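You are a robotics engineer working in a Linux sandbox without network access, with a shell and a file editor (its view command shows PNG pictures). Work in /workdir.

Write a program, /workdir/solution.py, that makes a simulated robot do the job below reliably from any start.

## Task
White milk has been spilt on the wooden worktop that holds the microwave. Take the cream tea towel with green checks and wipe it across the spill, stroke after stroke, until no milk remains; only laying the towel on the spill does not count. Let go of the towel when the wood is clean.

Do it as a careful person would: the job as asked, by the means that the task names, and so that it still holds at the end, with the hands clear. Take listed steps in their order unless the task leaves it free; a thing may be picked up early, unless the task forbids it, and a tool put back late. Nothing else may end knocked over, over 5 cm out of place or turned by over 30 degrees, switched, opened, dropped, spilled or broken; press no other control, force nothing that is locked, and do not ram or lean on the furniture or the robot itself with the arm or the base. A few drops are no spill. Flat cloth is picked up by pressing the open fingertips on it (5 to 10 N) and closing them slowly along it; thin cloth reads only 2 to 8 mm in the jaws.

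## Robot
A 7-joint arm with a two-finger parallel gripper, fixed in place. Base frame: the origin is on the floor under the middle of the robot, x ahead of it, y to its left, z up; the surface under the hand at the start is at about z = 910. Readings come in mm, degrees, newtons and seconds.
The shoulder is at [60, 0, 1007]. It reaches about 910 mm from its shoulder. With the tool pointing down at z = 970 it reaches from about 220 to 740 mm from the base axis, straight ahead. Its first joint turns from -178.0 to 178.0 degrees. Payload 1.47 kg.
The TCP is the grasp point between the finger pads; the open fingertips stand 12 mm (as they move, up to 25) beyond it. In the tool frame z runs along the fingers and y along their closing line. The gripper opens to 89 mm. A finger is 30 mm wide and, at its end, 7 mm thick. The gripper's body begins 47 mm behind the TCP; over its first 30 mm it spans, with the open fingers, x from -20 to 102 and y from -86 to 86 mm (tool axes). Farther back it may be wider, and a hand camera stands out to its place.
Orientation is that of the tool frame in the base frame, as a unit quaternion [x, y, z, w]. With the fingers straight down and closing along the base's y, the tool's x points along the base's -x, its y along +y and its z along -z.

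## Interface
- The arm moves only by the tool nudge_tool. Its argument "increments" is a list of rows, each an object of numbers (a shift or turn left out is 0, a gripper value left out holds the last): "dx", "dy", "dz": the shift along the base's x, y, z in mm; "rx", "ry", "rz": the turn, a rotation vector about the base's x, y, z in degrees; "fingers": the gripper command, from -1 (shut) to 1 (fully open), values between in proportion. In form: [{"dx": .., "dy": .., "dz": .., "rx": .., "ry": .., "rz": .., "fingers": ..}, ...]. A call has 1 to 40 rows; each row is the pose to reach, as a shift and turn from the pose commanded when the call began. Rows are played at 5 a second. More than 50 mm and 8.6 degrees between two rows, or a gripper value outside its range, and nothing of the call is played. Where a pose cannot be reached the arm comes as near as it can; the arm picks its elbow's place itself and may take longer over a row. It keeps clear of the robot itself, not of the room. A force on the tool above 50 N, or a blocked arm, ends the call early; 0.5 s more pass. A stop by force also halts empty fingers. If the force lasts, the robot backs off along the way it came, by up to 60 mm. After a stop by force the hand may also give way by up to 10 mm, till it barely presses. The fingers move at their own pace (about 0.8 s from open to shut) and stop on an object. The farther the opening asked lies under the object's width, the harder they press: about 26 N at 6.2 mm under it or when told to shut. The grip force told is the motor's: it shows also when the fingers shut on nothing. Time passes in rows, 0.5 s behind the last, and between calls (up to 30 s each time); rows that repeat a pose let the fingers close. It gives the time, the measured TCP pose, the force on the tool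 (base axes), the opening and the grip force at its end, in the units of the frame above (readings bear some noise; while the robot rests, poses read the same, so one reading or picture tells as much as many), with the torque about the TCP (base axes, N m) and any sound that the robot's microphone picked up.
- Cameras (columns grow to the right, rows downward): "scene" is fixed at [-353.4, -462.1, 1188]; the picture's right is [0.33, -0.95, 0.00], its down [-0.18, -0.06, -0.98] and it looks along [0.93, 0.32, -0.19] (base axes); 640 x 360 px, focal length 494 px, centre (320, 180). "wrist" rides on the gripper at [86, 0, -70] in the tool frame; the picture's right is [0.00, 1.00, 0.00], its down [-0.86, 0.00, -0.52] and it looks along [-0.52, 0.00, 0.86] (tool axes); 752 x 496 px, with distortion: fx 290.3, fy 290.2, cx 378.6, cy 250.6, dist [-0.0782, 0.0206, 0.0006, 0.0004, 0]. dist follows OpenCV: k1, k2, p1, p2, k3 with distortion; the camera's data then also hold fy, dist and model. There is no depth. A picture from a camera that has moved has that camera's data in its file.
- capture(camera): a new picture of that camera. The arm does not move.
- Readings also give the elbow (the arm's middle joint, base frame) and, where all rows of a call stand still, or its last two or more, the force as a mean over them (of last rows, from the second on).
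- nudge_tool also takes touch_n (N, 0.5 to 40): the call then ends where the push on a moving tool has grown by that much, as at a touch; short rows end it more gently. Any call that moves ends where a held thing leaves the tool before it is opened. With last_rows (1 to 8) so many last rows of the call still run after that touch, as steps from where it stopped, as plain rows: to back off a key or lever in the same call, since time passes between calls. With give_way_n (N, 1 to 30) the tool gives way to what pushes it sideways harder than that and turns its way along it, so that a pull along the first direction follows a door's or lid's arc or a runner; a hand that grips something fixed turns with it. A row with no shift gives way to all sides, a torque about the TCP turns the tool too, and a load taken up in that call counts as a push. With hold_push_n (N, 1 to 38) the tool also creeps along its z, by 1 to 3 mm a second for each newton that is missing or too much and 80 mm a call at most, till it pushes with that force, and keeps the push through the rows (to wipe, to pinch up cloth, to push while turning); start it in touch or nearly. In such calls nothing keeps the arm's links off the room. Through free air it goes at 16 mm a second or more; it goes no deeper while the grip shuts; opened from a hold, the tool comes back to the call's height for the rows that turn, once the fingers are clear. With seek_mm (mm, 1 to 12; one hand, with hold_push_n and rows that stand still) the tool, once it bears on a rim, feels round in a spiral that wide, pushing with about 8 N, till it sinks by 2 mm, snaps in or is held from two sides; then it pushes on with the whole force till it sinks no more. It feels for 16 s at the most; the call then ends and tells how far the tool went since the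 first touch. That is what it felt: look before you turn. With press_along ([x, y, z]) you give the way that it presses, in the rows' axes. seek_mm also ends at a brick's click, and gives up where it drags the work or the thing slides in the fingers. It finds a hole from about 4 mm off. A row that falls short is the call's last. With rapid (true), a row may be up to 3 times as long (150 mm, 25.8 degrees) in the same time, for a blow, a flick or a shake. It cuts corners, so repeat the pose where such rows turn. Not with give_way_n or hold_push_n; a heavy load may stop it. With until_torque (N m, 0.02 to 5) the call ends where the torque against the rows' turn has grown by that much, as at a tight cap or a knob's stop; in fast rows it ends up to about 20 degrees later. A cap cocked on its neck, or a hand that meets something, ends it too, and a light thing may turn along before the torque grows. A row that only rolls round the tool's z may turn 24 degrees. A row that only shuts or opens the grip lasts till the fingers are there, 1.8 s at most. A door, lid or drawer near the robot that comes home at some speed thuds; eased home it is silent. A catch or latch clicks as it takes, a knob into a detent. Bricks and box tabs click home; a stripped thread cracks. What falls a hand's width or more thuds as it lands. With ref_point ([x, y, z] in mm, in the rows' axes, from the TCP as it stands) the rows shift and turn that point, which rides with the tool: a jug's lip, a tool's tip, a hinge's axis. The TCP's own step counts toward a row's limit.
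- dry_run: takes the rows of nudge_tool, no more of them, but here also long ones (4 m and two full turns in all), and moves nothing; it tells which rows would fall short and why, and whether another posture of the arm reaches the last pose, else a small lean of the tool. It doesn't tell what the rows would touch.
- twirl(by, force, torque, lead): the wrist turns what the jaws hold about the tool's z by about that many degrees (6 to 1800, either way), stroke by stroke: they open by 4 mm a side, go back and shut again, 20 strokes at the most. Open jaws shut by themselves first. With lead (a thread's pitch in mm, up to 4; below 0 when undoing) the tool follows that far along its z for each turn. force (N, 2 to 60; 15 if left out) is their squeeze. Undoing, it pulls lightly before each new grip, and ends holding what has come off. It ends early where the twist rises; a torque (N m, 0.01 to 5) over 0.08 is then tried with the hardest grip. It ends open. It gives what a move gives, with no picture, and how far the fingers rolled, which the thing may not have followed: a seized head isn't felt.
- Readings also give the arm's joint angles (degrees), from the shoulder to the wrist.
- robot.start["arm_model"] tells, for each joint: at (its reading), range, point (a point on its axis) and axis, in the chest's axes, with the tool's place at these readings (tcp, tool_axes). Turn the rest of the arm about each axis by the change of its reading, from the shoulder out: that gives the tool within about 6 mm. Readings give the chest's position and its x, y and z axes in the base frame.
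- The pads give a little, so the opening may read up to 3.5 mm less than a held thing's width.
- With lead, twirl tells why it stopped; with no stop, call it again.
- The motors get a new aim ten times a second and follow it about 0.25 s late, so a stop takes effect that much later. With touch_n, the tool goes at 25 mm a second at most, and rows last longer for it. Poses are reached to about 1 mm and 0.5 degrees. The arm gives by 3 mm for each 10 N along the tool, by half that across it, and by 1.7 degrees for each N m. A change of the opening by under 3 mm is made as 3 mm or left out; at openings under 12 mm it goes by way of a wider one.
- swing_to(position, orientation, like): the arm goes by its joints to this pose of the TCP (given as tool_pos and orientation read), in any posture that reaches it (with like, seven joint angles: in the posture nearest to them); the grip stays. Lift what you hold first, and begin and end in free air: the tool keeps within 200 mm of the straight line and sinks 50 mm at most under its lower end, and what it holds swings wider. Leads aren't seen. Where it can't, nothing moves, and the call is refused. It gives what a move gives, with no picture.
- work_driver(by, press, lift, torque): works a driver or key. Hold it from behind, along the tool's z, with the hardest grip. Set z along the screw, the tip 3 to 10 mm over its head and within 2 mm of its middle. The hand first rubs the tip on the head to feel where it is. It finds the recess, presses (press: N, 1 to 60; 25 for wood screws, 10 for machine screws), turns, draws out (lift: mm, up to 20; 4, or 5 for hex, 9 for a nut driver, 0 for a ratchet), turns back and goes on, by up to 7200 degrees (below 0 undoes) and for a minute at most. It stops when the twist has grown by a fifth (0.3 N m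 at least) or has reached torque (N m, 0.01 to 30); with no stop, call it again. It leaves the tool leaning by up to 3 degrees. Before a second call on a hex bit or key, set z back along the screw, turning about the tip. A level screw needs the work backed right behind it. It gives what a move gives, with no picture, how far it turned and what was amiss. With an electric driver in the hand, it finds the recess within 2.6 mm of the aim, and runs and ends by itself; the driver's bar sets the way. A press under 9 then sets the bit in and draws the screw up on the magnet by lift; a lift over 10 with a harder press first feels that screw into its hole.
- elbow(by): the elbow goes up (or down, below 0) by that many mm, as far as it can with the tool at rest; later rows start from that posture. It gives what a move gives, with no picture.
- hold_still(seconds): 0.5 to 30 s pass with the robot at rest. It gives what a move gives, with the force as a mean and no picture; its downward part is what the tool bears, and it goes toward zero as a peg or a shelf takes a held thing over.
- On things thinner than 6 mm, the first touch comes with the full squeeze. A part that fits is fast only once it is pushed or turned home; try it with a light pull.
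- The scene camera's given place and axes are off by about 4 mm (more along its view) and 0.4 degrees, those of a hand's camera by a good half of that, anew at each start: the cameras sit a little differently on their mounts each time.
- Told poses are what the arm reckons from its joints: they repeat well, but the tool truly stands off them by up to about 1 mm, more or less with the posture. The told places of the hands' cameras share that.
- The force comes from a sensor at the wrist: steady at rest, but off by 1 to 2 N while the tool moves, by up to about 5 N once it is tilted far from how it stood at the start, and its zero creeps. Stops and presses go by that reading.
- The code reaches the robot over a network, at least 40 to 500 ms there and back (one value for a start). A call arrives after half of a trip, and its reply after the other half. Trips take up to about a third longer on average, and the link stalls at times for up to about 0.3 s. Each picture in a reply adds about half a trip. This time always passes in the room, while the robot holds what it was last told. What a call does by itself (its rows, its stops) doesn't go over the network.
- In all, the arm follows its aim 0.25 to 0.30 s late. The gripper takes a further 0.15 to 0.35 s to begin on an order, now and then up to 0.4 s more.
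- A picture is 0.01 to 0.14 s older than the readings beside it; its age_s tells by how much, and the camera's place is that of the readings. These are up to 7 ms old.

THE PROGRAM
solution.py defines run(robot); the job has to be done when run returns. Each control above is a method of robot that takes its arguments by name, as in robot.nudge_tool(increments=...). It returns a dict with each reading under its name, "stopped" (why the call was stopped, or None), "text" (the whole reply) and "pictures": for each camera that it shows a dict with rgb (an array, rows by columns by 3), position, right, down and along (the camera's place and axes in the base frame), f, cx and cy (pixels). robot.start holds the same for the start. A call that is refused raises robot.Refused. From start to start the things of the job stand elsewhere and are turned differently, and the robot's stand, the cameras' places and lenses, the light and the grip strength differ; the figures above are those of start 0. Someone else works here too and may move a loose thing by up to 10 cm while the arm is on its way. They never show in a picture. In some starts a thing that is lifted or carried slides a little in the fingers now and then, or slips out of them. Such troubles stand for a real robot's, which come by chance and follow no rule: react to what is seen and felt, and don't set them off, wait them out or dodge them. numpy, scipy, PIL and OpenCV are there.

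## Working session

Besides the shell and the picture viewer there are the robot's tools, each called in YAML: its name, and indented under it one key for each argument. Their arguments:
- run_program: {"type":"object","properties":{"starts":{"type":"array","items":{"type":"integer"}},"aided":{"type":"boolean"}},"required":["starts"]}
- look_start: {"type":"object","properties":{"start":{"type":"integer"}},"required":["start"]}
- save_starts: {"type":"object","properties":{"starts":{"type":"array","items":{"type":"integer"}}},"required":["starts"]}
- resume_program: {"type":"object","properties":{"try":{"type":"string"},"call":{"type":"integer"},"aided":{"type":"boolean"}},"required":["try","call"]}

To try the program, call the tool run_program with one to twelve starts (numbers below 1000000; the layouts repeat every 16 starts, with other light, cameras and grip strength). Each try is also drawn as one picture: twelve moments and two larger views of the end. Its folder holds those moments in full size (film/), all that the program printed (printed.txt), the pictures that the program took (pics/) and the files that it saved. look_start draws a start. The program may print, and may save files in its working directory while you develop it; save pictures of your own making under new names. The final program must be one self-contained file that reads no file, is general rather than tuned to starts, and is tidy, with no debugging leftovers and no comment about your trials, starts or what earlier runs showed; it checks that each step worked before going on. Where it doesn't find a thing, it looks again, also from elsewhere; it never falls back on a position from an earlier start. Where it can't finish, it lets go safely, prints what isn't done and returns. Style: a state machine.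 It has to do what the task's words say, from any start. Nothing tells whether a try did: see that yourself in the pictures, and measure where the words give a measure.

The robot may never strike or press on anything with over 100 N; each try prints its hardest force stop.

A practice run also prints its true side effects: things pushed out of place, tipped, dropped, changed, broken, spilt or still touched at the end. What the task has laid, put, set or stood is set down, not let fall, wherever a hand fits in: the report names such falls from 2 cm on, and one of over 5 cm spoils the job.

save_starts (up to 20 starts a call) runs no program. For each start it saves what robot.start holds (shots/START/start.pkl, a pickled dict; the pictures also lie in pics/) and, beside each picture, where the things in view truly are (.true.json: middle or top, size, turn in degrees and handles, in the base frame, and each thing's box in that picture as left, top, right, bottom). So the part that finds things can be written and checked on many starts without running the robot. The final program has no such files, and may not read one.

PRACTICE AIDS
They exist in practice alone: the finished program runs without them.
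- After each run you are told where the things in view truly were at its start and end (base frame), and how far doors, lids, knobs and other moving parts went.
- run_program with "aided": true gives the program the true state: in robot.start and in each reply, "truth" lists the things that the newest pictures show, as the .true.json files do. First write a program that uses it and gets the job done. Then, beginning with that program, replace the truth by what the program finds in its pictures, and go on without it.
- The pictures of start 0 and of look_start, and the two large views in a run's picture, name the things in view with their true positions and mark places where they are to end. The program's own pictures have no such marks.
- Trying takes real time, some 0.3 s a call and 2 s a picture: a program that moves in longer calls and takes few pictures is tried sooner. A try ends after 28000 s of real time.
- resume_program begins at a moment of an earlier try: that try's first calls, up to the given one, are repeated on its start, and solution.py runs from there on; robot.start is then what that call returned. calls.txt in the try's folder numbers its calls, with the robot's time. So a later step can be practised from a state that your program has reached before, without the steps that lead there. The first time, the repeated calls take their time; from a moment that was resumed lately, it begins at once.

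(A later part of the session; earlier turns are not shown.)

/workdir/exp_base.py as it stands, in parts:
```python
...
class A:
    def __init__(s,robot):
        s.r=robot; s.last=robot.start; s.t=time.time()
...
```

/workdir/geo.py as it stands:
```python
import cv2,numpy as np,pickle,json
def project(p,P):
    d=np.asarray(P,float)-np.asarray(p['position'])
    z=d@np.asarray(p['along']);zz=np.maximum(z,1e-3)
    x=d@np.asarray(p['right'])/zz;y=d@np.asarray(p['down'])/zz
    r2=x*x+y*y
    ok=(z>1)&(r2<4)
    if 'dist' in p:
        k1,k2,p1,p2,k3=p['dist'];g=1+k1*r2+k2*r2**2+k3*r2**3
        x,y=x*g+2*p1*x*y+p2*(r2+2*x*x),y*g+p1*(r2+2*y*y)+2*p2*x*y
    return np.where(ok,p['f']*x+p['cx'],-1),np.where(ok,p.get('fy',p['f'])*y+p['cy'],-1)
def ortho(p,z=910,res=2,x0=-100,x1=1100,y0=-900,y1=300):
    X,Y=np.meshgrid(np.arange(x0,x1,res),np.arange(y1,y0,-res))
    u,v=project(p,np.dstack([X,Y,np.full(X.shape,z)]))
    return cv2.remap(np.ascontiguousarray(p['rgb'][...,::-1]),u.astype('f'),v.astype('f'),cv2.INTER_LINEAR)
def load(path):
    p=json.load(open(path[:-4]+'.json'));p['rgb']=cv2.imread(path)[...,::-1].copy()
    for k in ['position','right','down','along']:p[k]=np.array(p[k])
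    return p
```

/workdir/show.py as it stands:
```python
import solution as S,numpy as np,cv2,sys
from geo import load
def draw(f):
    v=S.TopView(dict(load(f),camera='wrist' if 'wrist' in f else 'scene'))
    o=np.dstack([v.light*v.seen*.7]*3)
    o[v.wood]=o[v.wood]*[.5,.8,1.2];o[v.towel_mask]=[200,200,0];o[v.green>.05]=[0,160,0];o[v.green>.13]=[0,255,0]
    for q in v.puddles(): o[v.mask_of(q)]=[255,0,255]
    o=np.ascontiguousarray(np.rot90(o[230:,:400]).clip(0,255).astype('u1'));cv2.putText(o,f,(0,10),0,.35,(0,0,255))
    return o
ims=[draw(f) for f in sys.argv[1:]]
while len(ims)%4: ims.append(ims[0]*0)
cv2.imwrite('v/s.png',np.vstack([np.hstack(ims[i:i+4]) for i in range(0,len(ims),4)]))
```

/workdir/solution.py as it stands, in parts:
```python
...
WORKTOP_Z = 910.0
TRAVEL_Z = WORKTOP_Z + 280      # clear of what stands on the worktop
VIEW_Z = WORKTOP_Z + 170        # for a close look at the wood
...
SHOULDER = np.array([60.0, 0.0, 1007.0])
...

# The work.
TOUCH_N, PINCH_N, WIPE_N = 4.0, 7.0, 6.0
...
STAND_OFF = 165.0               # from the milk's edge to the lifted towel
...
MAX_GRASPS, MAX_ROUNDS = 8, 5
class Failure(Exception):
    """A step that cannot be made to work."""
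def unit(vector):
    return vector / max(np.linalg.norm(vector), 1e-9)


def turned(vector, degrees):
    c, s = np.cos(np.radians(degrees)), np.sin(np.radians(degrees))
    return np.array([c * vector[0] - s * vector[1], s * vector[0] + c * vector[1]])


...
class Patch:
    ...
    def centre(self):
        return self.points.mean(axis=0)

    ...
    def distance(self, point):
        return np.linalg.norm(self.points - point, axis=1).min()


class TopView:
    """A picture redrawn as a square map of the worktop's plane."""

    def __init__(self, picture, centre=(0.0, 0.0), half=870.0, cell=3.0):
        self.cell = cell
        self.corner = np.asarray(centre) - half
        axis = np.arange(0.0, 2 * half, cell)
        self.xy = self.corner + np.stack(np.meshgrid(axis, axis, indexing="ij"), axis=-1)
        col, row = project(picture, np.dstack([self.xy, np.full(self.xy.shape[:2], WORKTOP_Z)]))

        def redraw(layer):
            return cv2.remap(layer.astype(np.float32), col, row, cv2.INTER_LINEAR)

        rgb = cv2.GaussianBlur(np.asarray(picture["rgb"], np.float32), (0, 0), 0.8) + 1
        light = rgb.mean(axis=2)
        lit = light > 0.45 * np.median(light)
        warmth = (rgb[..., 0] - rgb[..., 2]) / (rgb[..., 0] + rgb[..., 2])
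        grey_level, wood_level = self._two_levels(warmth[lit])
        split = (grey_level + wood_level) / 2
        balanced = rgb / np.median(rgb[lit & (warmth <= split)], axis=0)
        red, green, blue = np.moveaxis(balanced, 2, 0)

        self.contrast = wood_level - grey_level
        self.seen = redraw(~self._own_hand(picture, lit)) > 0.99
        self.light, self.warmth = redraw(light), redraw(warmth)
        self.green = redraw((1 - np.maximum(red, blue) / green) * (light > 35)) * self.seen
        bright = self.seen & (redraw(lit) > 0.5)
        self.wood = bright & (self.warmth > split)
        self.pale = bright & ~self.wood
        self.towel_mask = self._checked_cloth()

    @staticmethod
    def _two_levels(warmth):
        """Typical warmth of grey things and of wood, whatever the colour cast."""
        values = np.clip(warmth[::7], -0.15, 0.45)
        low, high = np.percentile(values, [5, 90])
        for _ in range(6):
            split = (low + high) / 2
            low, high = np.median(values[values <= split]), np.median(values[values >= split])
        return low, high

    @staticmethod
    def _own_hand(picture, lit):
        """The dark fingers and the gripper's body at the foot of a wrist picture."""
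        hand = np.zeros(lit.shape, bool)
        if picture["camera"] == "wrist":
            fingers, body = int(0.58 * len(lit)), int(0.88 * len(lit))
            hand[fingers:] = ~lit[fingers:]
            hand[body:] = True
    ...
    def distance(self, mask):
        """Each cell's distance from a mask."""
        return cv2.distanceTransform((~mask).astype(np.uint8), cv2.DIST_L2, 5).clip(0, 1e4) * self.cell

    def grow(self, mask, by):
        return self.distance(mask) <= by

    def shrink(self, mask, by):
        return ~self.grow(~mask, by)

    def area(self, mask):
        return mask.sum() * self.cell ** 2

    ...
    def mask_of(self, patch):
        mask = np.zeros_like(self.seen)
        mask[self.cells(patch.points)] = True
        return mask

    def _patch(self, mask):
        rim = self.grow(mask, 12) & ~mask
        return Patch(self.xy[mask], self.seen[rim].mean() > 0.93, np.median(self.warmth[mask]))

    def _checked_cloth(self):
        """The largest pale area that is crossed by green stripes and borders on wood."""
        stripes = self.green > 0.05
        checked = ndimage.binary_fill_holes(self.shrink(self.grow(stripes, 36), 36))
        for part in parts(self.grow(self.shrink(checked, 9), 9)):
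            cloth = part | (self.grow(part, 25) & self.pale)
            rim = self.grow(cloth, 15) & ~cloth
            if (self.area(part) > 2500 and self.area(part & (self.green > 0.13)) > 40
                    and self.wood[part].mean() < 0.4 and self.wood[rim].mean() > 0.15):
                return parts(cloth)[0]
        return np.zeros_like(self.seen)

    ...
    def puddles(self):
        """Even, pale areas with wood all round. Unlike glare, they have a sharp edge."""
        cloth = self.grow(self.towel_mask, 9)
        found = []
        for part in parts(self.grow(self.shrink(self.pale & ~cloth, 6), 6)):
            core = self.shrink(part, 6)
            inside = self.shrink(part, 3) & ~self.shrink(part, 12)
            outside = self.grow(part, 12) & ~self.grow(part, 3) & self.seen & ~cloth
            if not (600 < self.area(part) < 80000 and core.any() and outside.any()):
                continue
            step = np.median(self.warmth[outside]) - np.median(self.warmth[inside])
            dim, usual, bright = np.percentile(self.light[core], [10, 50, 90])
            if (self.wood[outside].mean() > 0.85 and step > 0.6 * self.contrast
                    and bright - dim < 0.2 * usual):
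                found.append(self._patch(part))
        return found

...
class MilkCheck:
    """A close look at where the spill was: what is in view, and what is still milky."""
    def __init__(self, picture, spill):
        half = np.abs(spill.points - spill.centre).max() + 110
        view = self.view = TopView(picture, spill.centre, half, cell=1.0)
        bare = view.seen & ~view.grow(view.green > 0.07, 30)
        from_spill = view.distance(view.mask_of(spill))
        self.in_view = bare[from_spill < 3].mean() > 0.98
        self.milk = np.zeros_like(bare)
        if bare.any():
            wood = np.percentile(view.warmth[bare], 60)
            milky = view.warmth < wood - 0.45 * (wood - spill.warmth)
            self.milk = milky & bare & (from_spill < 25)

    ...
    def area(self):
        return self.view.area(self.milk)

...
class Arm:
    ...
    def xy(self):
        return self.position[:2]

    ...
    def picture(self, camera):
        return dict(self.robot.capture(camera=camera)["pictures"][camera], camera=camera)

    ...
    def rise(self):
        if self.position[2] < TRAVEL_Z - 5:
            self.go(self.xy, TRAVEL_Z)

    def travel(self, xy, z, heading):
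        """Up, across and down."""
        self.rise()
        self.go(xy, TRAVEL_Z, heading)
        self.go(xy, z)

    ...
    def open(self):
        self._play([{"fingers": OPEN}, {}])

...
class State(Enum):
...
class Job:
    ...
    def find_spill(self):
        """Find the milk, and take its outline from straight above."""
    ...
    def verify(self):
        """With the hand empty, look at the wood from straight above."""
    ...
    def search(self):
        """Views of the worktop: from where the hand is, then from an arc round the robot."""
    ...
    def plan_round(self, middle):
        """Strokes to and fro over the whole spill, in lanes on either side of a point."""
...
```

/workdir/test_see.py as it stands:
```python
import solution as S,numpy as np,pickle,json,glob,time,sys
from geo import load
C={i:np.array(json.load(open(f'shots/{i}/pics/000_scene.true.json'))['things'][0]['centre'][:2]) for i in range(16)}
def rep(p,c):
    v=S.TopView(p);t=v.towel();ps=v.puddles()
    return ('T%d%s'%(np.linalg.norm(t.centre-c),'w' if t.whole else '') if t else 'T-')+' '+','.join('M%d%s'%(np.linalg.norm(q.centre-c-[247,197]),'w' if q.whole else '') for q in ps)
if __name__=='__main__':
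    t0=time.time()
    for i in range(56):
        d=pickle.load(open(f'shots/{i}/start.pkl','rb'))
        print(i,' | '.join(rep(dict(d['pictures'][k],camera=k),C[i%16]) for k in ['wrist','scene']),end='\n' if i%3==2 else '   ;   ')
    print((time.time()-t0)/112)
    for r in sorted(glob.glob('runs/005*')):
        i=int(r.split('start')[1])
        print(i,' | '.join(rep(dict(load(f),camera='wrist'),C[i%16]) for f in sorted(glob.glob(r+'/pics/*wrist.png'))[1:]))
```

View /workdir/v/s.png

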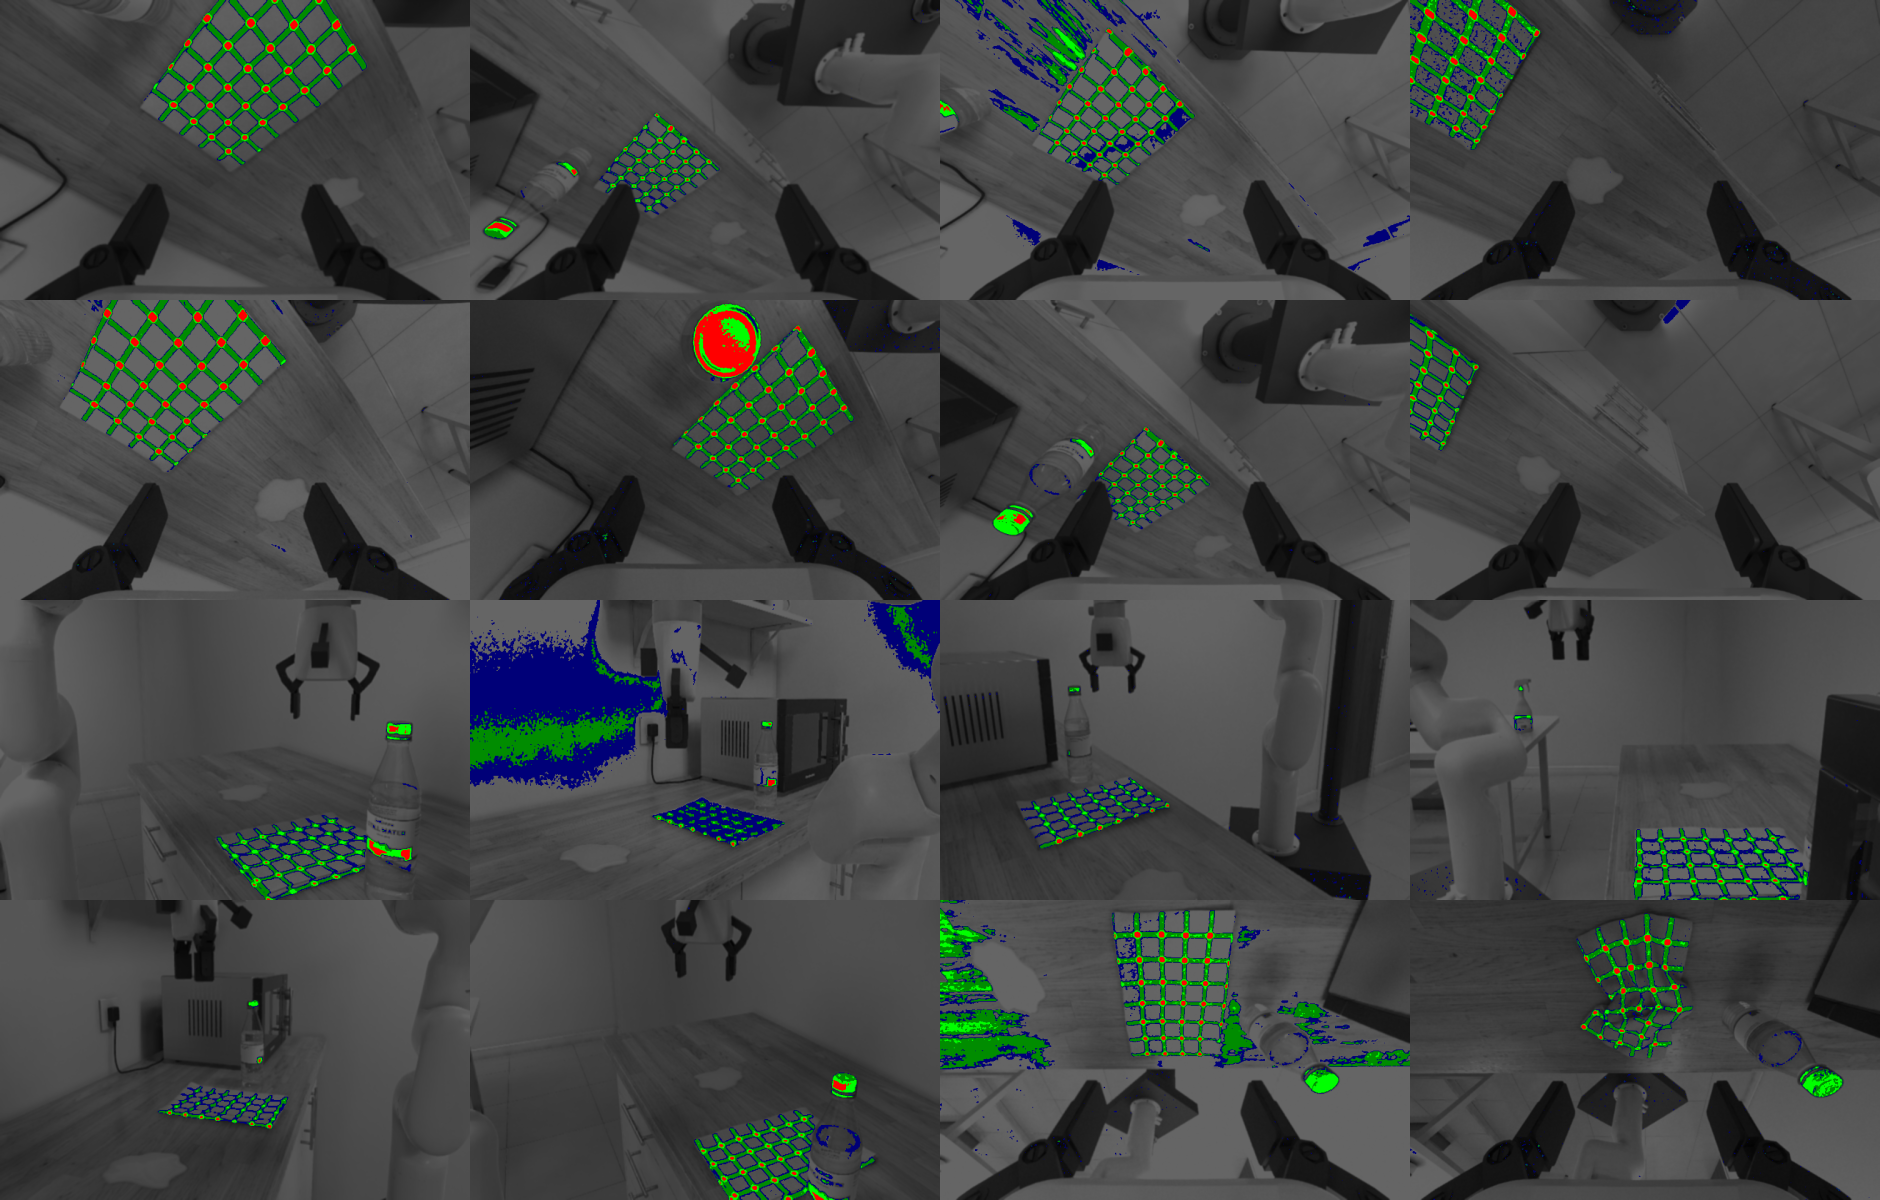

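```bash
cd /workdir; python3 - <<'E'
s=open('solution.py').read()
def rep(a,b):
    global s
    assert s.count(a)==1,a
    s=s.replace(a,b)
rep('''        balanced = rgb / np.median(rgb[lit & (warmth <= split)], axis=0)
        red, green, blue = np.moveaxis(balanced, 2, 0)

''','''
''')
rep('''        self.green = redraw((1 - np.maximum(red, blue) / green) * (light > 35)) * self.seen
''','''        self.green = redraw(self._greenness(rgb, lit & (warmth <= split))) * self.seen
''')
rep('''    @staticmethod
    def _own_hand''','''    @staticmethod
    def _greenness(rgb, grey):
        """How much greener than the grey things; zero where blue, dark or overexposed."""
        red, green, blue = np.moveaxis(np.log(rgb + 20), 2, 0)
        over_red, over_blue = (green - c - np.median((green - c)[grey]) for c in (red, blue))
        usable = (over_blue > -0.04) & (rgb[..., 1] > 45) & (rgb[..., 0] < 247)
        return (0.7 * over_red + 0.3 * over_blue) * usable

    @staticmethod
    def _own_hand''')
rep('''        stripes = self.green > 0.05
        checked = ndimage.binary_fill_holes(self.shrink(self.grow(stripes, 36), 36))
''','''        stripes = (self.green > STRIPE_GREEN) & ~self.wood
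        checked = ndimage.binary_fill_holes(self.shrink(self.grow(stripes, 27), 27))
''')
rep('''self.area(part & (self.green > 0.13)) > 40''','''self.area(part & (self.green > 2 * STRIPE_GREEN)) > 100''')
rep('''            outside = self.grow(part, 12) & ~self.grow(part, 3) & self.seen & ~cloth
            if not (600 < self.area(part) < 80000 and core.any() and outside.any()):
''','''            rim = self.grow(part, 12) & ~self.grow(part, 3) & ~cloth
            outside = rim & self.seen
            if not (600 < self.area(part) < 40000 and core.any() and outside.sum() > 0.6 * rim.sum()):
''')
rep('''        self.light, self.warmth =''','''        self.seen &= np.linalg.norm(self.xy, axis=2) < MAP_RANGE
        self.light, self.warmth =''')
rep('half=870.0','half=MAP_RANGE + 20')
rep('''# The work.''','''# The maps.
MAP_RANGE = 850.0               # nothing farther from the base matters
STRIPE_GREEN = 0.03             # least greenness of the towel's stripes

# The work.''')
rep('view.green > 0.07','view.green > 1.5 * STRIPE_GREEN')
open('solution.py','w').write(s)
E
python3 test_see.py
```

```text
0 T13 M26 | T19w M20w,M467   ;   1 T60 M3 | T17 M4w   ;   2 T14 M7 | T36w M40w
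3 T4 M6 | T30w M27w   ;   4 T5 M4w | T30w M16w   ;   5 T5  | T16w M6
6 T21 M2w | T14w M12w   ;   7 T41 M5 | T7w M5w   ;   8 T12 M4w | T20 M5w
9 T5 M9w | T25w M12w   ;   10 T7  | T11w M25,M491w   ;   11 T1w M0w | T6w M20
12 T2w M3w | T11w M6w   ;   13 T24 M8 | T5w M8   ;   14 T61 M4w | T30w M11w,M473w
15 T1w M16 | T4w M20,M479w   ;   16 T17 M2w | T32 M15w   ;   17 T5w M6w | T16w M11w,M451w
18 T25 M3w | T12w M10w   ;   19 T- M4w | T24w M8w   ;   20 T72 M10w | T27w M13
21 T51 M4w | T30w M33w   ;   22 T41 M2w | T2w M10w   ;   23 T7w M489,M36 | T61w M30w
24 T109 M4w | T20w M11w   ;   25 T15 M4,M483 | T16w M26,M493w   ;   26 T26 M14 | T20w M20
27 T6 M4w | T35w M26   ;   28 T8 M6w | T21w M15w   ;   29 T3 M3w | T29w M18
30 T74 M9 | T22w M0w,M483w   ;   31 T- M5w | T16w M15w   ;   32 T28 M4w | T12 M15w
33 T7 M5w | T1w M5   ;   34 T18 M3w,M477 | T22w M22w   ;   35 T10 M1w | T29w M14w,M467w
36 T1w M12 | T31w M20w,M468w   ;   37 T3w M15 | T5w M10   ;   38 T1w  | T17w M10w
39 T- M1w | T3w M2   ;   40 T20 M3w | T20w M18   ;   41 T6 M5w | T3w M24,M480w
42 T13w  | T28w M18w,M468w   ;   43 T38 M11 | T20w M26   ;   44 T7w M11 | T3w M6
45 T5 M0w | T7w M2w,M446w   ;   46 T31 M6 | T38 M6w   ;   47 T68 M4w | T20w M24
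48 T12 M4w | T49 M13w,M289   ;   49 T11 M11 | T23w M26,M502w   ;   50 T91 M8 | T18w M13w
51 T51 M3 | T19w M15   ;   52 T29 M3w | T29w M29w   ;   53 T43 M16 | T24w M12w
54 T50 M6 | T34w M15   ;   55 T5 M28 | T25w M9w   ;   0.10851259103843144
1 T53 M3 | T11w M3w | T29 M3w | T9 M2w,M469w | T11w M2w | T10 M469
10 T9w M28 | T9w M5w | T25 M3w | T5 M3w | T9w M4w | T11 
11 T1w M0w | T9w M3w | T25 M2w | T9 M3w | T10w M2w | T7 
13 T7 M1w | T12w M3w | T26 M1w | T3 M4w | T10w M3w | T11 
15 T1w M4 | T12w M4w | T24 M3w | T5 M5w,M476w | T9w M4w | T9 M475
2 T9 M1w | T9w M2w | T24 M3w | T9 M3w,M478 | T7w M2w | T10 M474
3 T8w M5w | T10w M4w | T26  | T2 M4w,M486 | T9w M4w | T16 M483
4 T4w M4w | T9w M3w | T23 M2w | T5 M4w | T9w M4w | T8 
5 T5w  | T10w M3w | T26  | T7 M2w | T10w M3w | T10 
6 T17 M2w,M472 | T8 M7w | T26 M4w | T5 M5w | T6w M7w | T12 
8 T13 M5w | T10w M4w | T25 M3w | T6 M3w,M479w | T10w M4w | T12 M479
9 T4 M9w | T9w M4w | T25 M4w | T2 M4w,M483w | T7w M4w | T13 M480
```

```bash
cd /workdir; cat > st.py <<'E'
import solution as S,numpy as np,glob,re
from geo import load
from test_see import C
T=[];F=[]
for f in glob.glob('shots/*/pics/*.png')+glob.glob('runs/005*/pics/*wrist.png'):
    i=int(re.search(r'(\d+)/pics',f).group(1));c=C[i%16]
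    v=S.TopView(dict(load(f),camera='wrist' if 'wrist' in f else 'scene'))
    for q in v.puddles():
        m=v.mask_of(q);core=v.shrink(m,6);a,b,d=np.percentile(v.light[core],[10,50,90])
        ring=v.grow(m,12)&~v.grow(m,3)&v.seen
        wide=v.grow(m,45)&~v.grow(m,3)&v.seen&~v.grow(v.towel_mask,9)
        r=[v.area(m),(d-a)/b,(np.median(v.warmth[ring])-q.warmth)/v.contrast,b/np.median(v.light[ring]),v.wood[wide].mean(),'wrist' in f]
        (T if np.linalg.norm(q.centre-c-[247,197])<70 else F).append(r)
np.set_printoptions(precision=2,suppress=True)
print(len(T),len(F));print(np.percentile(np.array(T,float),[0,3,50,97,100],axis=0));print(np.percentile(np.array(F,float),[0,10,50,90,100],axis=0))
E
python3 st.py
```

```text
175 30
[[ 4869.       0.01     0.9      1.11     0.86     0.  ]
 [ 6997.5      0.03     1.02     1.14     0.95     0.  ]
 [11790.       0.06     1.14     1.22     1.       1.  ]
 [13388.04     0.08     1.24     1.36     1.       1.  ]
 [14013.       0.09     1.28     1.4      1.       1.  ]]
[[ 675.      0.02    0.63    0.88    0.78    0.  ]
 [ 796.5     0.05    0.68    0.92    0.92    0.  ]
 [2097.      0.14    0.8     0.99    0.96    1.  ]
 [2957.4     0.19    1.01    1.42    0.98    1.  ]
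 [6228.      0.2     3.63    1.52    0.98    1.  ]]
```

```bash
cd /workdir; cat > ed.py <<'E'
class Ed:
    def __enter__(s): s.s=open('solution.py').read(); return s
    def __exit__(s,t,*a):
        if t is None: open('solution.py','w').write(s.s)
    def rep(s,a,b):
        assert s.s.count(a)==1,a
        s.s=s.s.replace(a,b)
    def between(s,a,b,new):
        i=s.s.index(a);j=s.s.index(b,i);s.s=s.s[:i]+new+s.s[j:]
E
python3 - <<'E'
from ed import Ed
with Ed() as e:
    e.rep('''step > 0.6 * self.contrast
                    and bright - dim < 0.2 * usual):''','''step > 0.7 * self.contrast
                    and bright - dim < 0.15 * usual and usual > 1.03 * np.median(self.light[outside])):''')
    e.between('    def find_spill','    def find_towel','''    def find_spill(self):
        """Find the milk. A thing that lies flat shows at the same place from elsewhere."""
        for view in self.search():
            hint = view.puddle()
            for shift in (-140, 140, 0):
                if hint is None:
                    break
                out = unit(hint.centre - SHOULDER[:2])
                self.arm.travel(hint.centre - 40 * out + shift * turned(out, 90), TRAVEL_Z, out)
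                above = TopView(self.arm.picture("wrist"))
                puddle = above.puddle()
                if puddle and puddle.whole and puddle.distance(hint.centre) < 15:
                    self.spill, self.spill_view = puddle, above
                    print(f"milk at {puddle.centre.round()}")
                    return State.FIND_TOWEL
                hint = puddle or hint
        raise Failure("no spill was found")

''')
    e.rep('''    def puddles(self):
        """Even, pale areas with wood all round. Unlike glare, they have a sharp edge."""
        cloth = self.grow(self.towel_mask, 9)
        found = []
''','''    def puddle(self):
        """The largest even, pale area with wood all round. Unlike glare, it has a sharp edge."""
        cloth = self.grow(self.towel_mask, 9)
''')
    e.rep('''                found.append(self._patch(part))
        return found
''','''                return self._patch(part)
        return None
''')
    e.rep('for shift in (0, -70, 70):','for shift in (-130, 130, 0):')
E
sed -i 's/v.puddles()/[q for q in [v.puddle()] if q]/' test_see.py show.py
cat > test_milk.py <<'E'
import solution as S,numpy as np,glob,cv2,sys
from geo import load
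def W(f): return dict(load(f),camera='wrist')
def draw(ch,txt):
    v=ch.view;w=np.percentile(v.warmth[v.seen],60)
    o=np.dstack([(255*(1-v.warmth/w)*.8+50).clip(0,255)*v.seen]*3);o[ch.milk]=[0,0,255]
    o=cv2.resize(np.ascontiguousarray(np.rot90(o)).astype('u1'),(360,360));cv2.putText(o,txt+' %d %s'%(ch.area,ch.in_view),(3,12),0,.4,(0,255,255));return o
if __name__=='__main__':
    rows=[]
    for s in [0,7,8,14]:
        fs=sorted(glob.glob(f'runs/004_start{s}/pics/*wrist.png'))
        sp=S.TopView(W(fs[1])).puddle()
        rows.append(np.vstack([draw(S.MilkCheck(W(f),sp),f'{s} {f[-13:-10]}') for f in fs[-3:]]))
    cv2.imwrite('v/s.png',np.hstack(rows))
E
python3 test_milk.py; python3 test_see.py | grep -oE "M[0-9]{3}w?" | wc -l;  python3 test_see.py | grep -oE "M[0-9]{1,2}w?\b" | wc -l
```

```text
1
165
```

View /workdir/v/s.png

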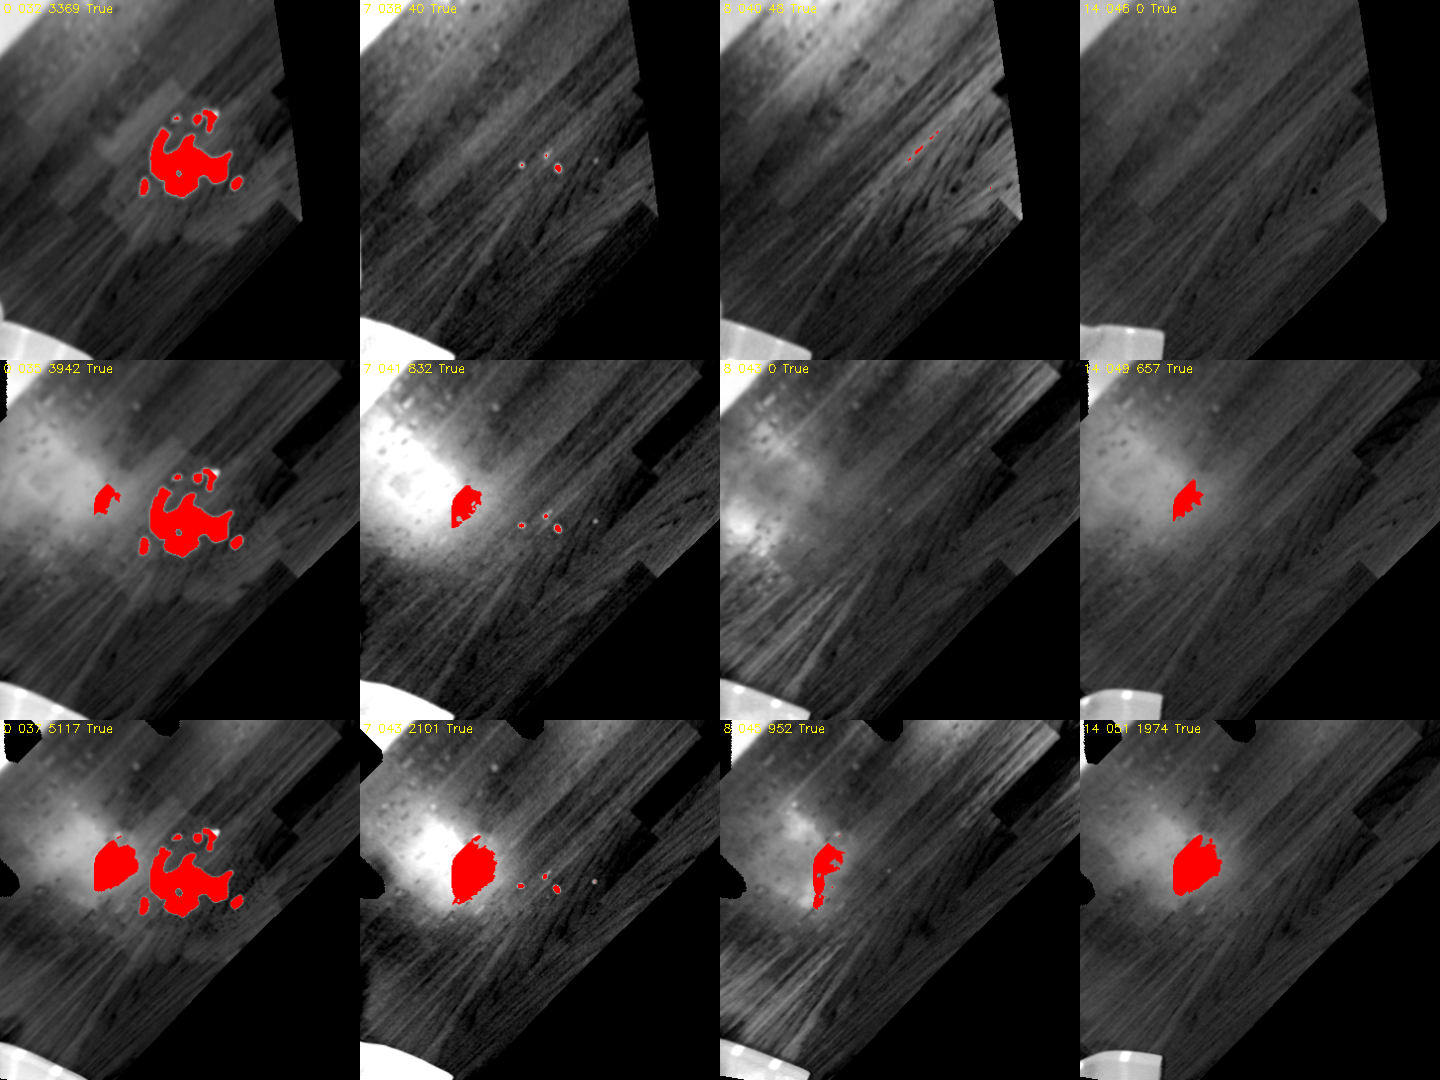

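```bash
cd /workdir; cat > st2.py <<'E'
import solution as S,numpy as np,glob,re
from geo import load
for f in sorted(glob.glob('shots/*/pics/*wrist.png')+glob.glob('runs/005*/pics/*wrist.png')):
    p=dict(load(f),camera='wrist');q=S.TopView(p).puddle()
    if not q or not q.whole: continue
    v=S.TopView(p,q.centre,180,1.);d=v.distance(v.mask_of(q));z=(d>10)&(d<40)&v.seen
    w=np.percentile(v.warmth[v.seen],60);pl=(w-v.warmth)/(w-q.warmth)
    k=np.argmax(pl*z)
    if np.median(v.light[z])>185 or pl.ravel()[k]>.38: print(f,'light %d wood %.2f milk %.2f  max %.2f at light %d'%(np.median(v.light[z]),w,q.warmth,pl.ravel()[k],v.light.ravel()[k]),'milk light %d'%np.median(v.light[d<1]))
E
python3 st2.py
```

```text
runs/005_start1/pics/007_wrist.png light 149 wood 0.16 milk -0.04  max 0.56 at light 166 milk light 194
runs/005_start1/pics/010_wrist.png light 154 wood 0.16 milk -0.03  max 0.53 at light 213 milk light 194
runs/005_start10/pics/007_wrist.png light 160 wood 0.19 milk -0.00  max 0.66 at light 211 milk light 206
runs/005_start10/pics/009_wrist.png light 179 wood 0.19 milk -0.00  max 0.69 at light 237 milk light 215
runs/005_start11/pics/000_wrist.png light 206 wood 0.22 milk 0.02  max 0.23 at light 221 milk light 248
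runs/005_start11/pics/002_wrist.png light 191 wood 0.22 milk 0.02  max 0.14 at light 206 milk light 231
runs/005_start11/pics/005_wrist.png light 191 wood 0.22 milk 0.02  max 0.16 at light 201 milk light 228
runs/005_start11/pics/007_wrist.png light 178 wood 0.21 milk 0.02  max 0.66 at light 232 milk light 227
runs/005_start11/pics/009_wrist.png light 198 wood 0.21 milk 0.02  max 0.80 at light 244 milk light 238
runs/005_start11/pics/013_wrist.png light 210 wood 0.21 milk 0.02  max 0.34 at light 228 milk light 251
runs/005_start13/pics/007_wrist.png light 153 wood 0.20 milk 0.01  max 0.71 at light 205 milk light 196
runs/005_start13/pics/010_wrist.png light 175 wood 0.20 milk 0.01  max 0.53 at light 217 milk light 206
runs/005_start15/pics/007_wrist.png light 149 wood 0.21 milk 0.01  max 0.53 at light 168 milk light 198
runs/005_start15/pics/010_wrist.png light 155 wood 0.21 milk 0.01  max 0.53 at light 205 milk light 200
runs/005_start2/pics/007_wrist.png light 155 wood 0.23 milk 0.04  max 0.58 at light 185 milk light 198
runs/005_start2/pics/010_wrist.png light 173 wood 0.23 milk 0.04  max 0.66 at light 230 milk light 212
runs/005_start3/pics/010_wrist.png light 190 wood 0.25 milk 0.06  max 0.73 at light 231 milk light 209
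runs/005_start4/pics/007_wrist.png light 125 wood 0.19 milk -0.00  max 0.64 at light 161 milk light 163
runs/005_start4/pics/010_wrist.png light 161 wood 0.19 milk -0.00  max 0.58 at light 219 milk light 195
runs/005_start5/pics/010_wrist.png light 140 wood 0.21 milk 0.02  max 0.59 at light 198 milk light 165
runs/005_start6/pics/007_wrist.png light 152 wood 0.18 milk -0.01  max 0.67 at light 217 milk light 200
runs/005_start6/pics/010_wrist.png light 182 wood 0.18 milk -0.01  max 0.66 at light 242 milk light 223
runs/005_start8/pics/000_wrist.png light 206 wood 0.21 milk 0.00  max 0.23 at light 224 milk light 254
runs/005_start8/pics/005_wrist.png light 211 wood 0.20 milk 0.01  max 0.38 at light 234 milk light 253
runs/005_start8/pics/007_wrist.png light 188 wood 0.20 milk 0.01  max 0.47 at light 199 milk light 242
runs/005_start8/pics/010_wrist.png light 217 wood 0.19 milk 0.00  max 0.95 at light 253 milk light 254
runs/005_start8/pics/013_wrist.png light 219 wood 0.19 milk 0.00  max 0.49 at light 240 milk light 254
runs/005_start9/pics/007_wrist.png light 136 wood 0.20 milk 0.01  max 0.57 at light 156 milk light 175
runs/005_start9/pics/010_wrist.png light 158 wood 0.20 milk 0.01  max 0.57 at light 210 milk light 191
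shots/11/pics/000_wrist.png light 206 wood 0.22 milk 0.02  max 0.23 at light 221 milk light 248
shots/12/pics/000_wrist.png light 185 wood 0.22 milk 0.03  max 0.15 at light 196 milk light 223
shots/29/pics/000_wrist.png light 193 wood 0.22 milk 0.03  max 0.14 at light 203 milk light 225
shots/34/pics/000_wrist.png light 194 wood 0.18 milk -0.02  max 0.15 at light 218 milk light 246
shots/40/pics/000_wrist.png light 186 wood 0.16 milk -0.02  max 0.13 at light 199 milk light 216
shots/8/pics/000_wrist.png light 206 wood 0.21 milk 0.00  max 0.23 at light 224 milk light 254
```

```bash
cd /workdir; python3 - <<'E'
from ed import Ed
with Ed() as e:
    e.rep('''self.light, self.warmth = redraw(light), redraw(warmth)''','''self.rgb, self.light, self.warmth = redraw(rgb), redraw(light), redraw(warmth)''')
    e.between('        if bare.any():','    def confirm','''        if bare.any():
            self.milk = self._milky(view, bare, spill.warmth) & (from_spill < 15)

    @staticmethod
    def _milky(view, bare, milk_warmth):
        """Milk hides the wood's colour, whereas glare only adds white light to it."""
        wood_warmth = np.percentile(view.warmth[bare], 60)
        paleness = (wood_warmth - view.warmth) / max(wood_warmth - milk_warmth, 0.05)
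        red, blue = view.rgb[..., 0], view.rgb[..., 2]
        colour = (red / (1 + milk_warmth)) ** GAMMA - (blue / (1 - milk_warmth)) ** GAMMA
        hidden = colour < 0.6 * np.median(colour[bare])
        return bare & hidden & (paleness > np.where(red > OVEREXPOSED, 0.75, 0.4))

''')
    e.rep('(rgb[..., 0] < 247)','(rgb[..., 0] < OVEREXPOSED)')
    e.rep('''stripes

# The work.''','''stripes
OVEREXPOSED, GAMMA = 247, 2.2

# The work.''')
    e.rep('VIEW_Z = WORKTOP_Z + 170','VIEW_Z = WORKTOP_Z + 175')
    e.rep('STAND_OFF = 165.0','STAND_OFF = 160.0')
    e.rep('''- STAND_OFF) * self.along
''','''- STAND_OFF) * self.along - 20 * self.across
''')
E
python3 test_milk.py; cat > st3.py <<'E'
import solution as S,numpy as np,glob,re
from geo import load
for f in sorted(glob.glob('runs/005*/pics/*wrist.png')):
    p=dict(load(f),camera='wrist');q=S.TopView(p).puddle()
    if not q or not q.whole: continue
    c=S.MilkCheck(p,q);d=c.view.distance(c.view.mask_of(q));n=(c.milk&(d>7)).sum()
    if n or c.area<10000 or not c.in_view: print(f,c.area,n,c.in_view)
E
python3 st3.py
```

```text
runs/005_start8/pics/010_wrist.png 11468.0 25 True
```

View /workdir/v/s.png

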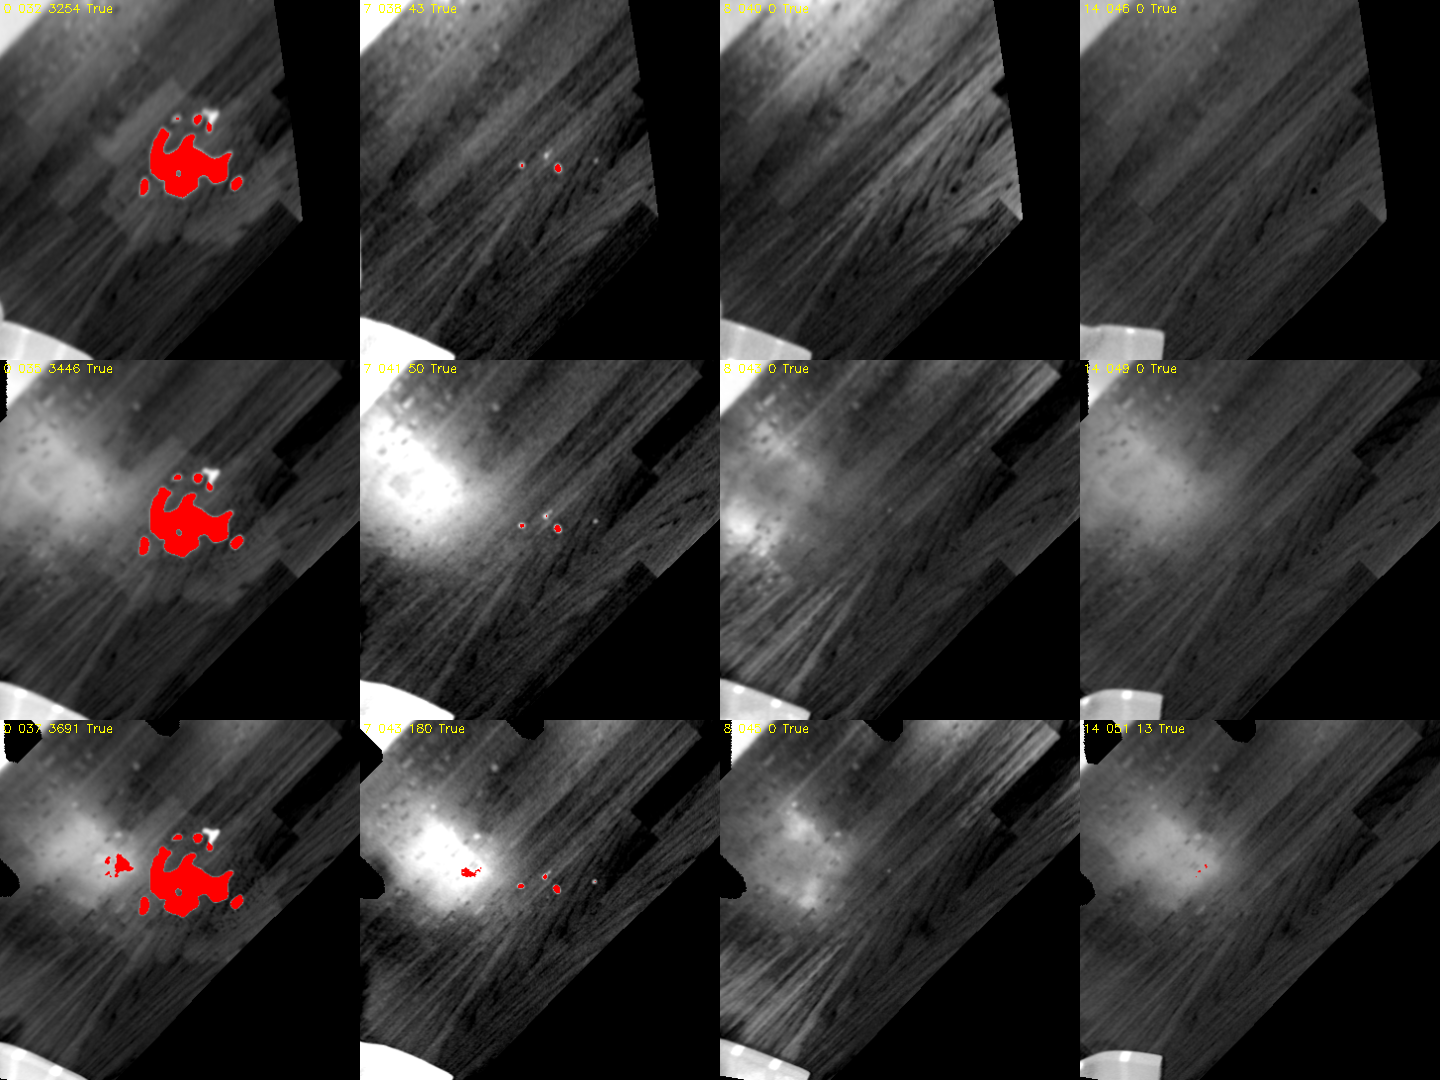

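```bash
cd /workdir; python3 - <<'E'
from ed import Ed
with Ed() as e:
    e.between('    def __init__(self, picture, spill):','    @staticmethod\n    def _milky','''    def __init__(self, picture, spill, earlier=None):
        half = np.abs(spill.points - spill.centre).max() + SMEAR + 30
        view = self.view = TopView(picture, spill.centre, half, cell=1.0)
        self.bare = view.seen & ~view.grow(view.towel_mask, 25)
        from_spill = view.distance(view.mask_of(spill))
        self.in_view = self.bare[from_spill < 15].mean() > 0.98
        self.milk = self.bare & (from_spill < SMEAR)
        if self.milk.any():
            self.milk &= self._milky(view, self.bare, spill.warmth)
        if earlier:     # seen from elsewhere, glare has moved but milk has not
            self.milk &= view.grow(earlier.milk | ~earlier.bare, 5)

''')
    e.between('    def confirm','    @property\n    def area','')
    e.rep('return bare & hidden &','return hidden &')
    e.rep('''    @property
    def clean(self):''','''    @property
    def centre(self):
        return self.view.xy[self.milk].mean(axis=0)

    @property
    def clean(self):''')
    e.rep('''STAND_OFF =''','''SMEAR = 70.0                    # strokes may push milk this far out of the spill
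STAND_OFF =''')
    e.rep('''        for z in (VIEW_Z, VIEW_Z + 60):''','''        check = None
        for z in (VIEW_Z, VIEW_Z + 60):''')
    e.rep('''self.spill)
            if check.in_view and check.clean:
                break''','''self.spill, check)
            if check.in_view and check.clean:
                break''')
    e.rep('self.plan_round(check.view.xy[check.milk].mean(axis=0))','self.plan_round(check.centre)')
    e.between('    def verify','    def regrip','''    def verify(self):
        """With the hand empty, look at the wood from close by."""
        check = None
        for shift in (-120, 120, 0):
            self.arm.travel(self.spill.centre + shift * self.along, VIEW_Z + 30, self.across)
            check = MilkCheck(self.arm.picture("wrist"), self.spill, check)
            if check.in_view and check.clean:
                self.clean = True
                self.arm.rise()
                return State.DONE
        print("part of the wood is hidden" if check.clean else f"{check.area:.0f} mm2 of milk remain")
        if self.rounds >= MAX_ROUNDS:
            raise Failure("wiping did not take up all of the milk")
        self.plan_round(self.spill.centre if check.clean else check.centre)
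        return State.FIND_TOWEL

''')
E
python3 test_milk.py
```

```text
(no output)
```

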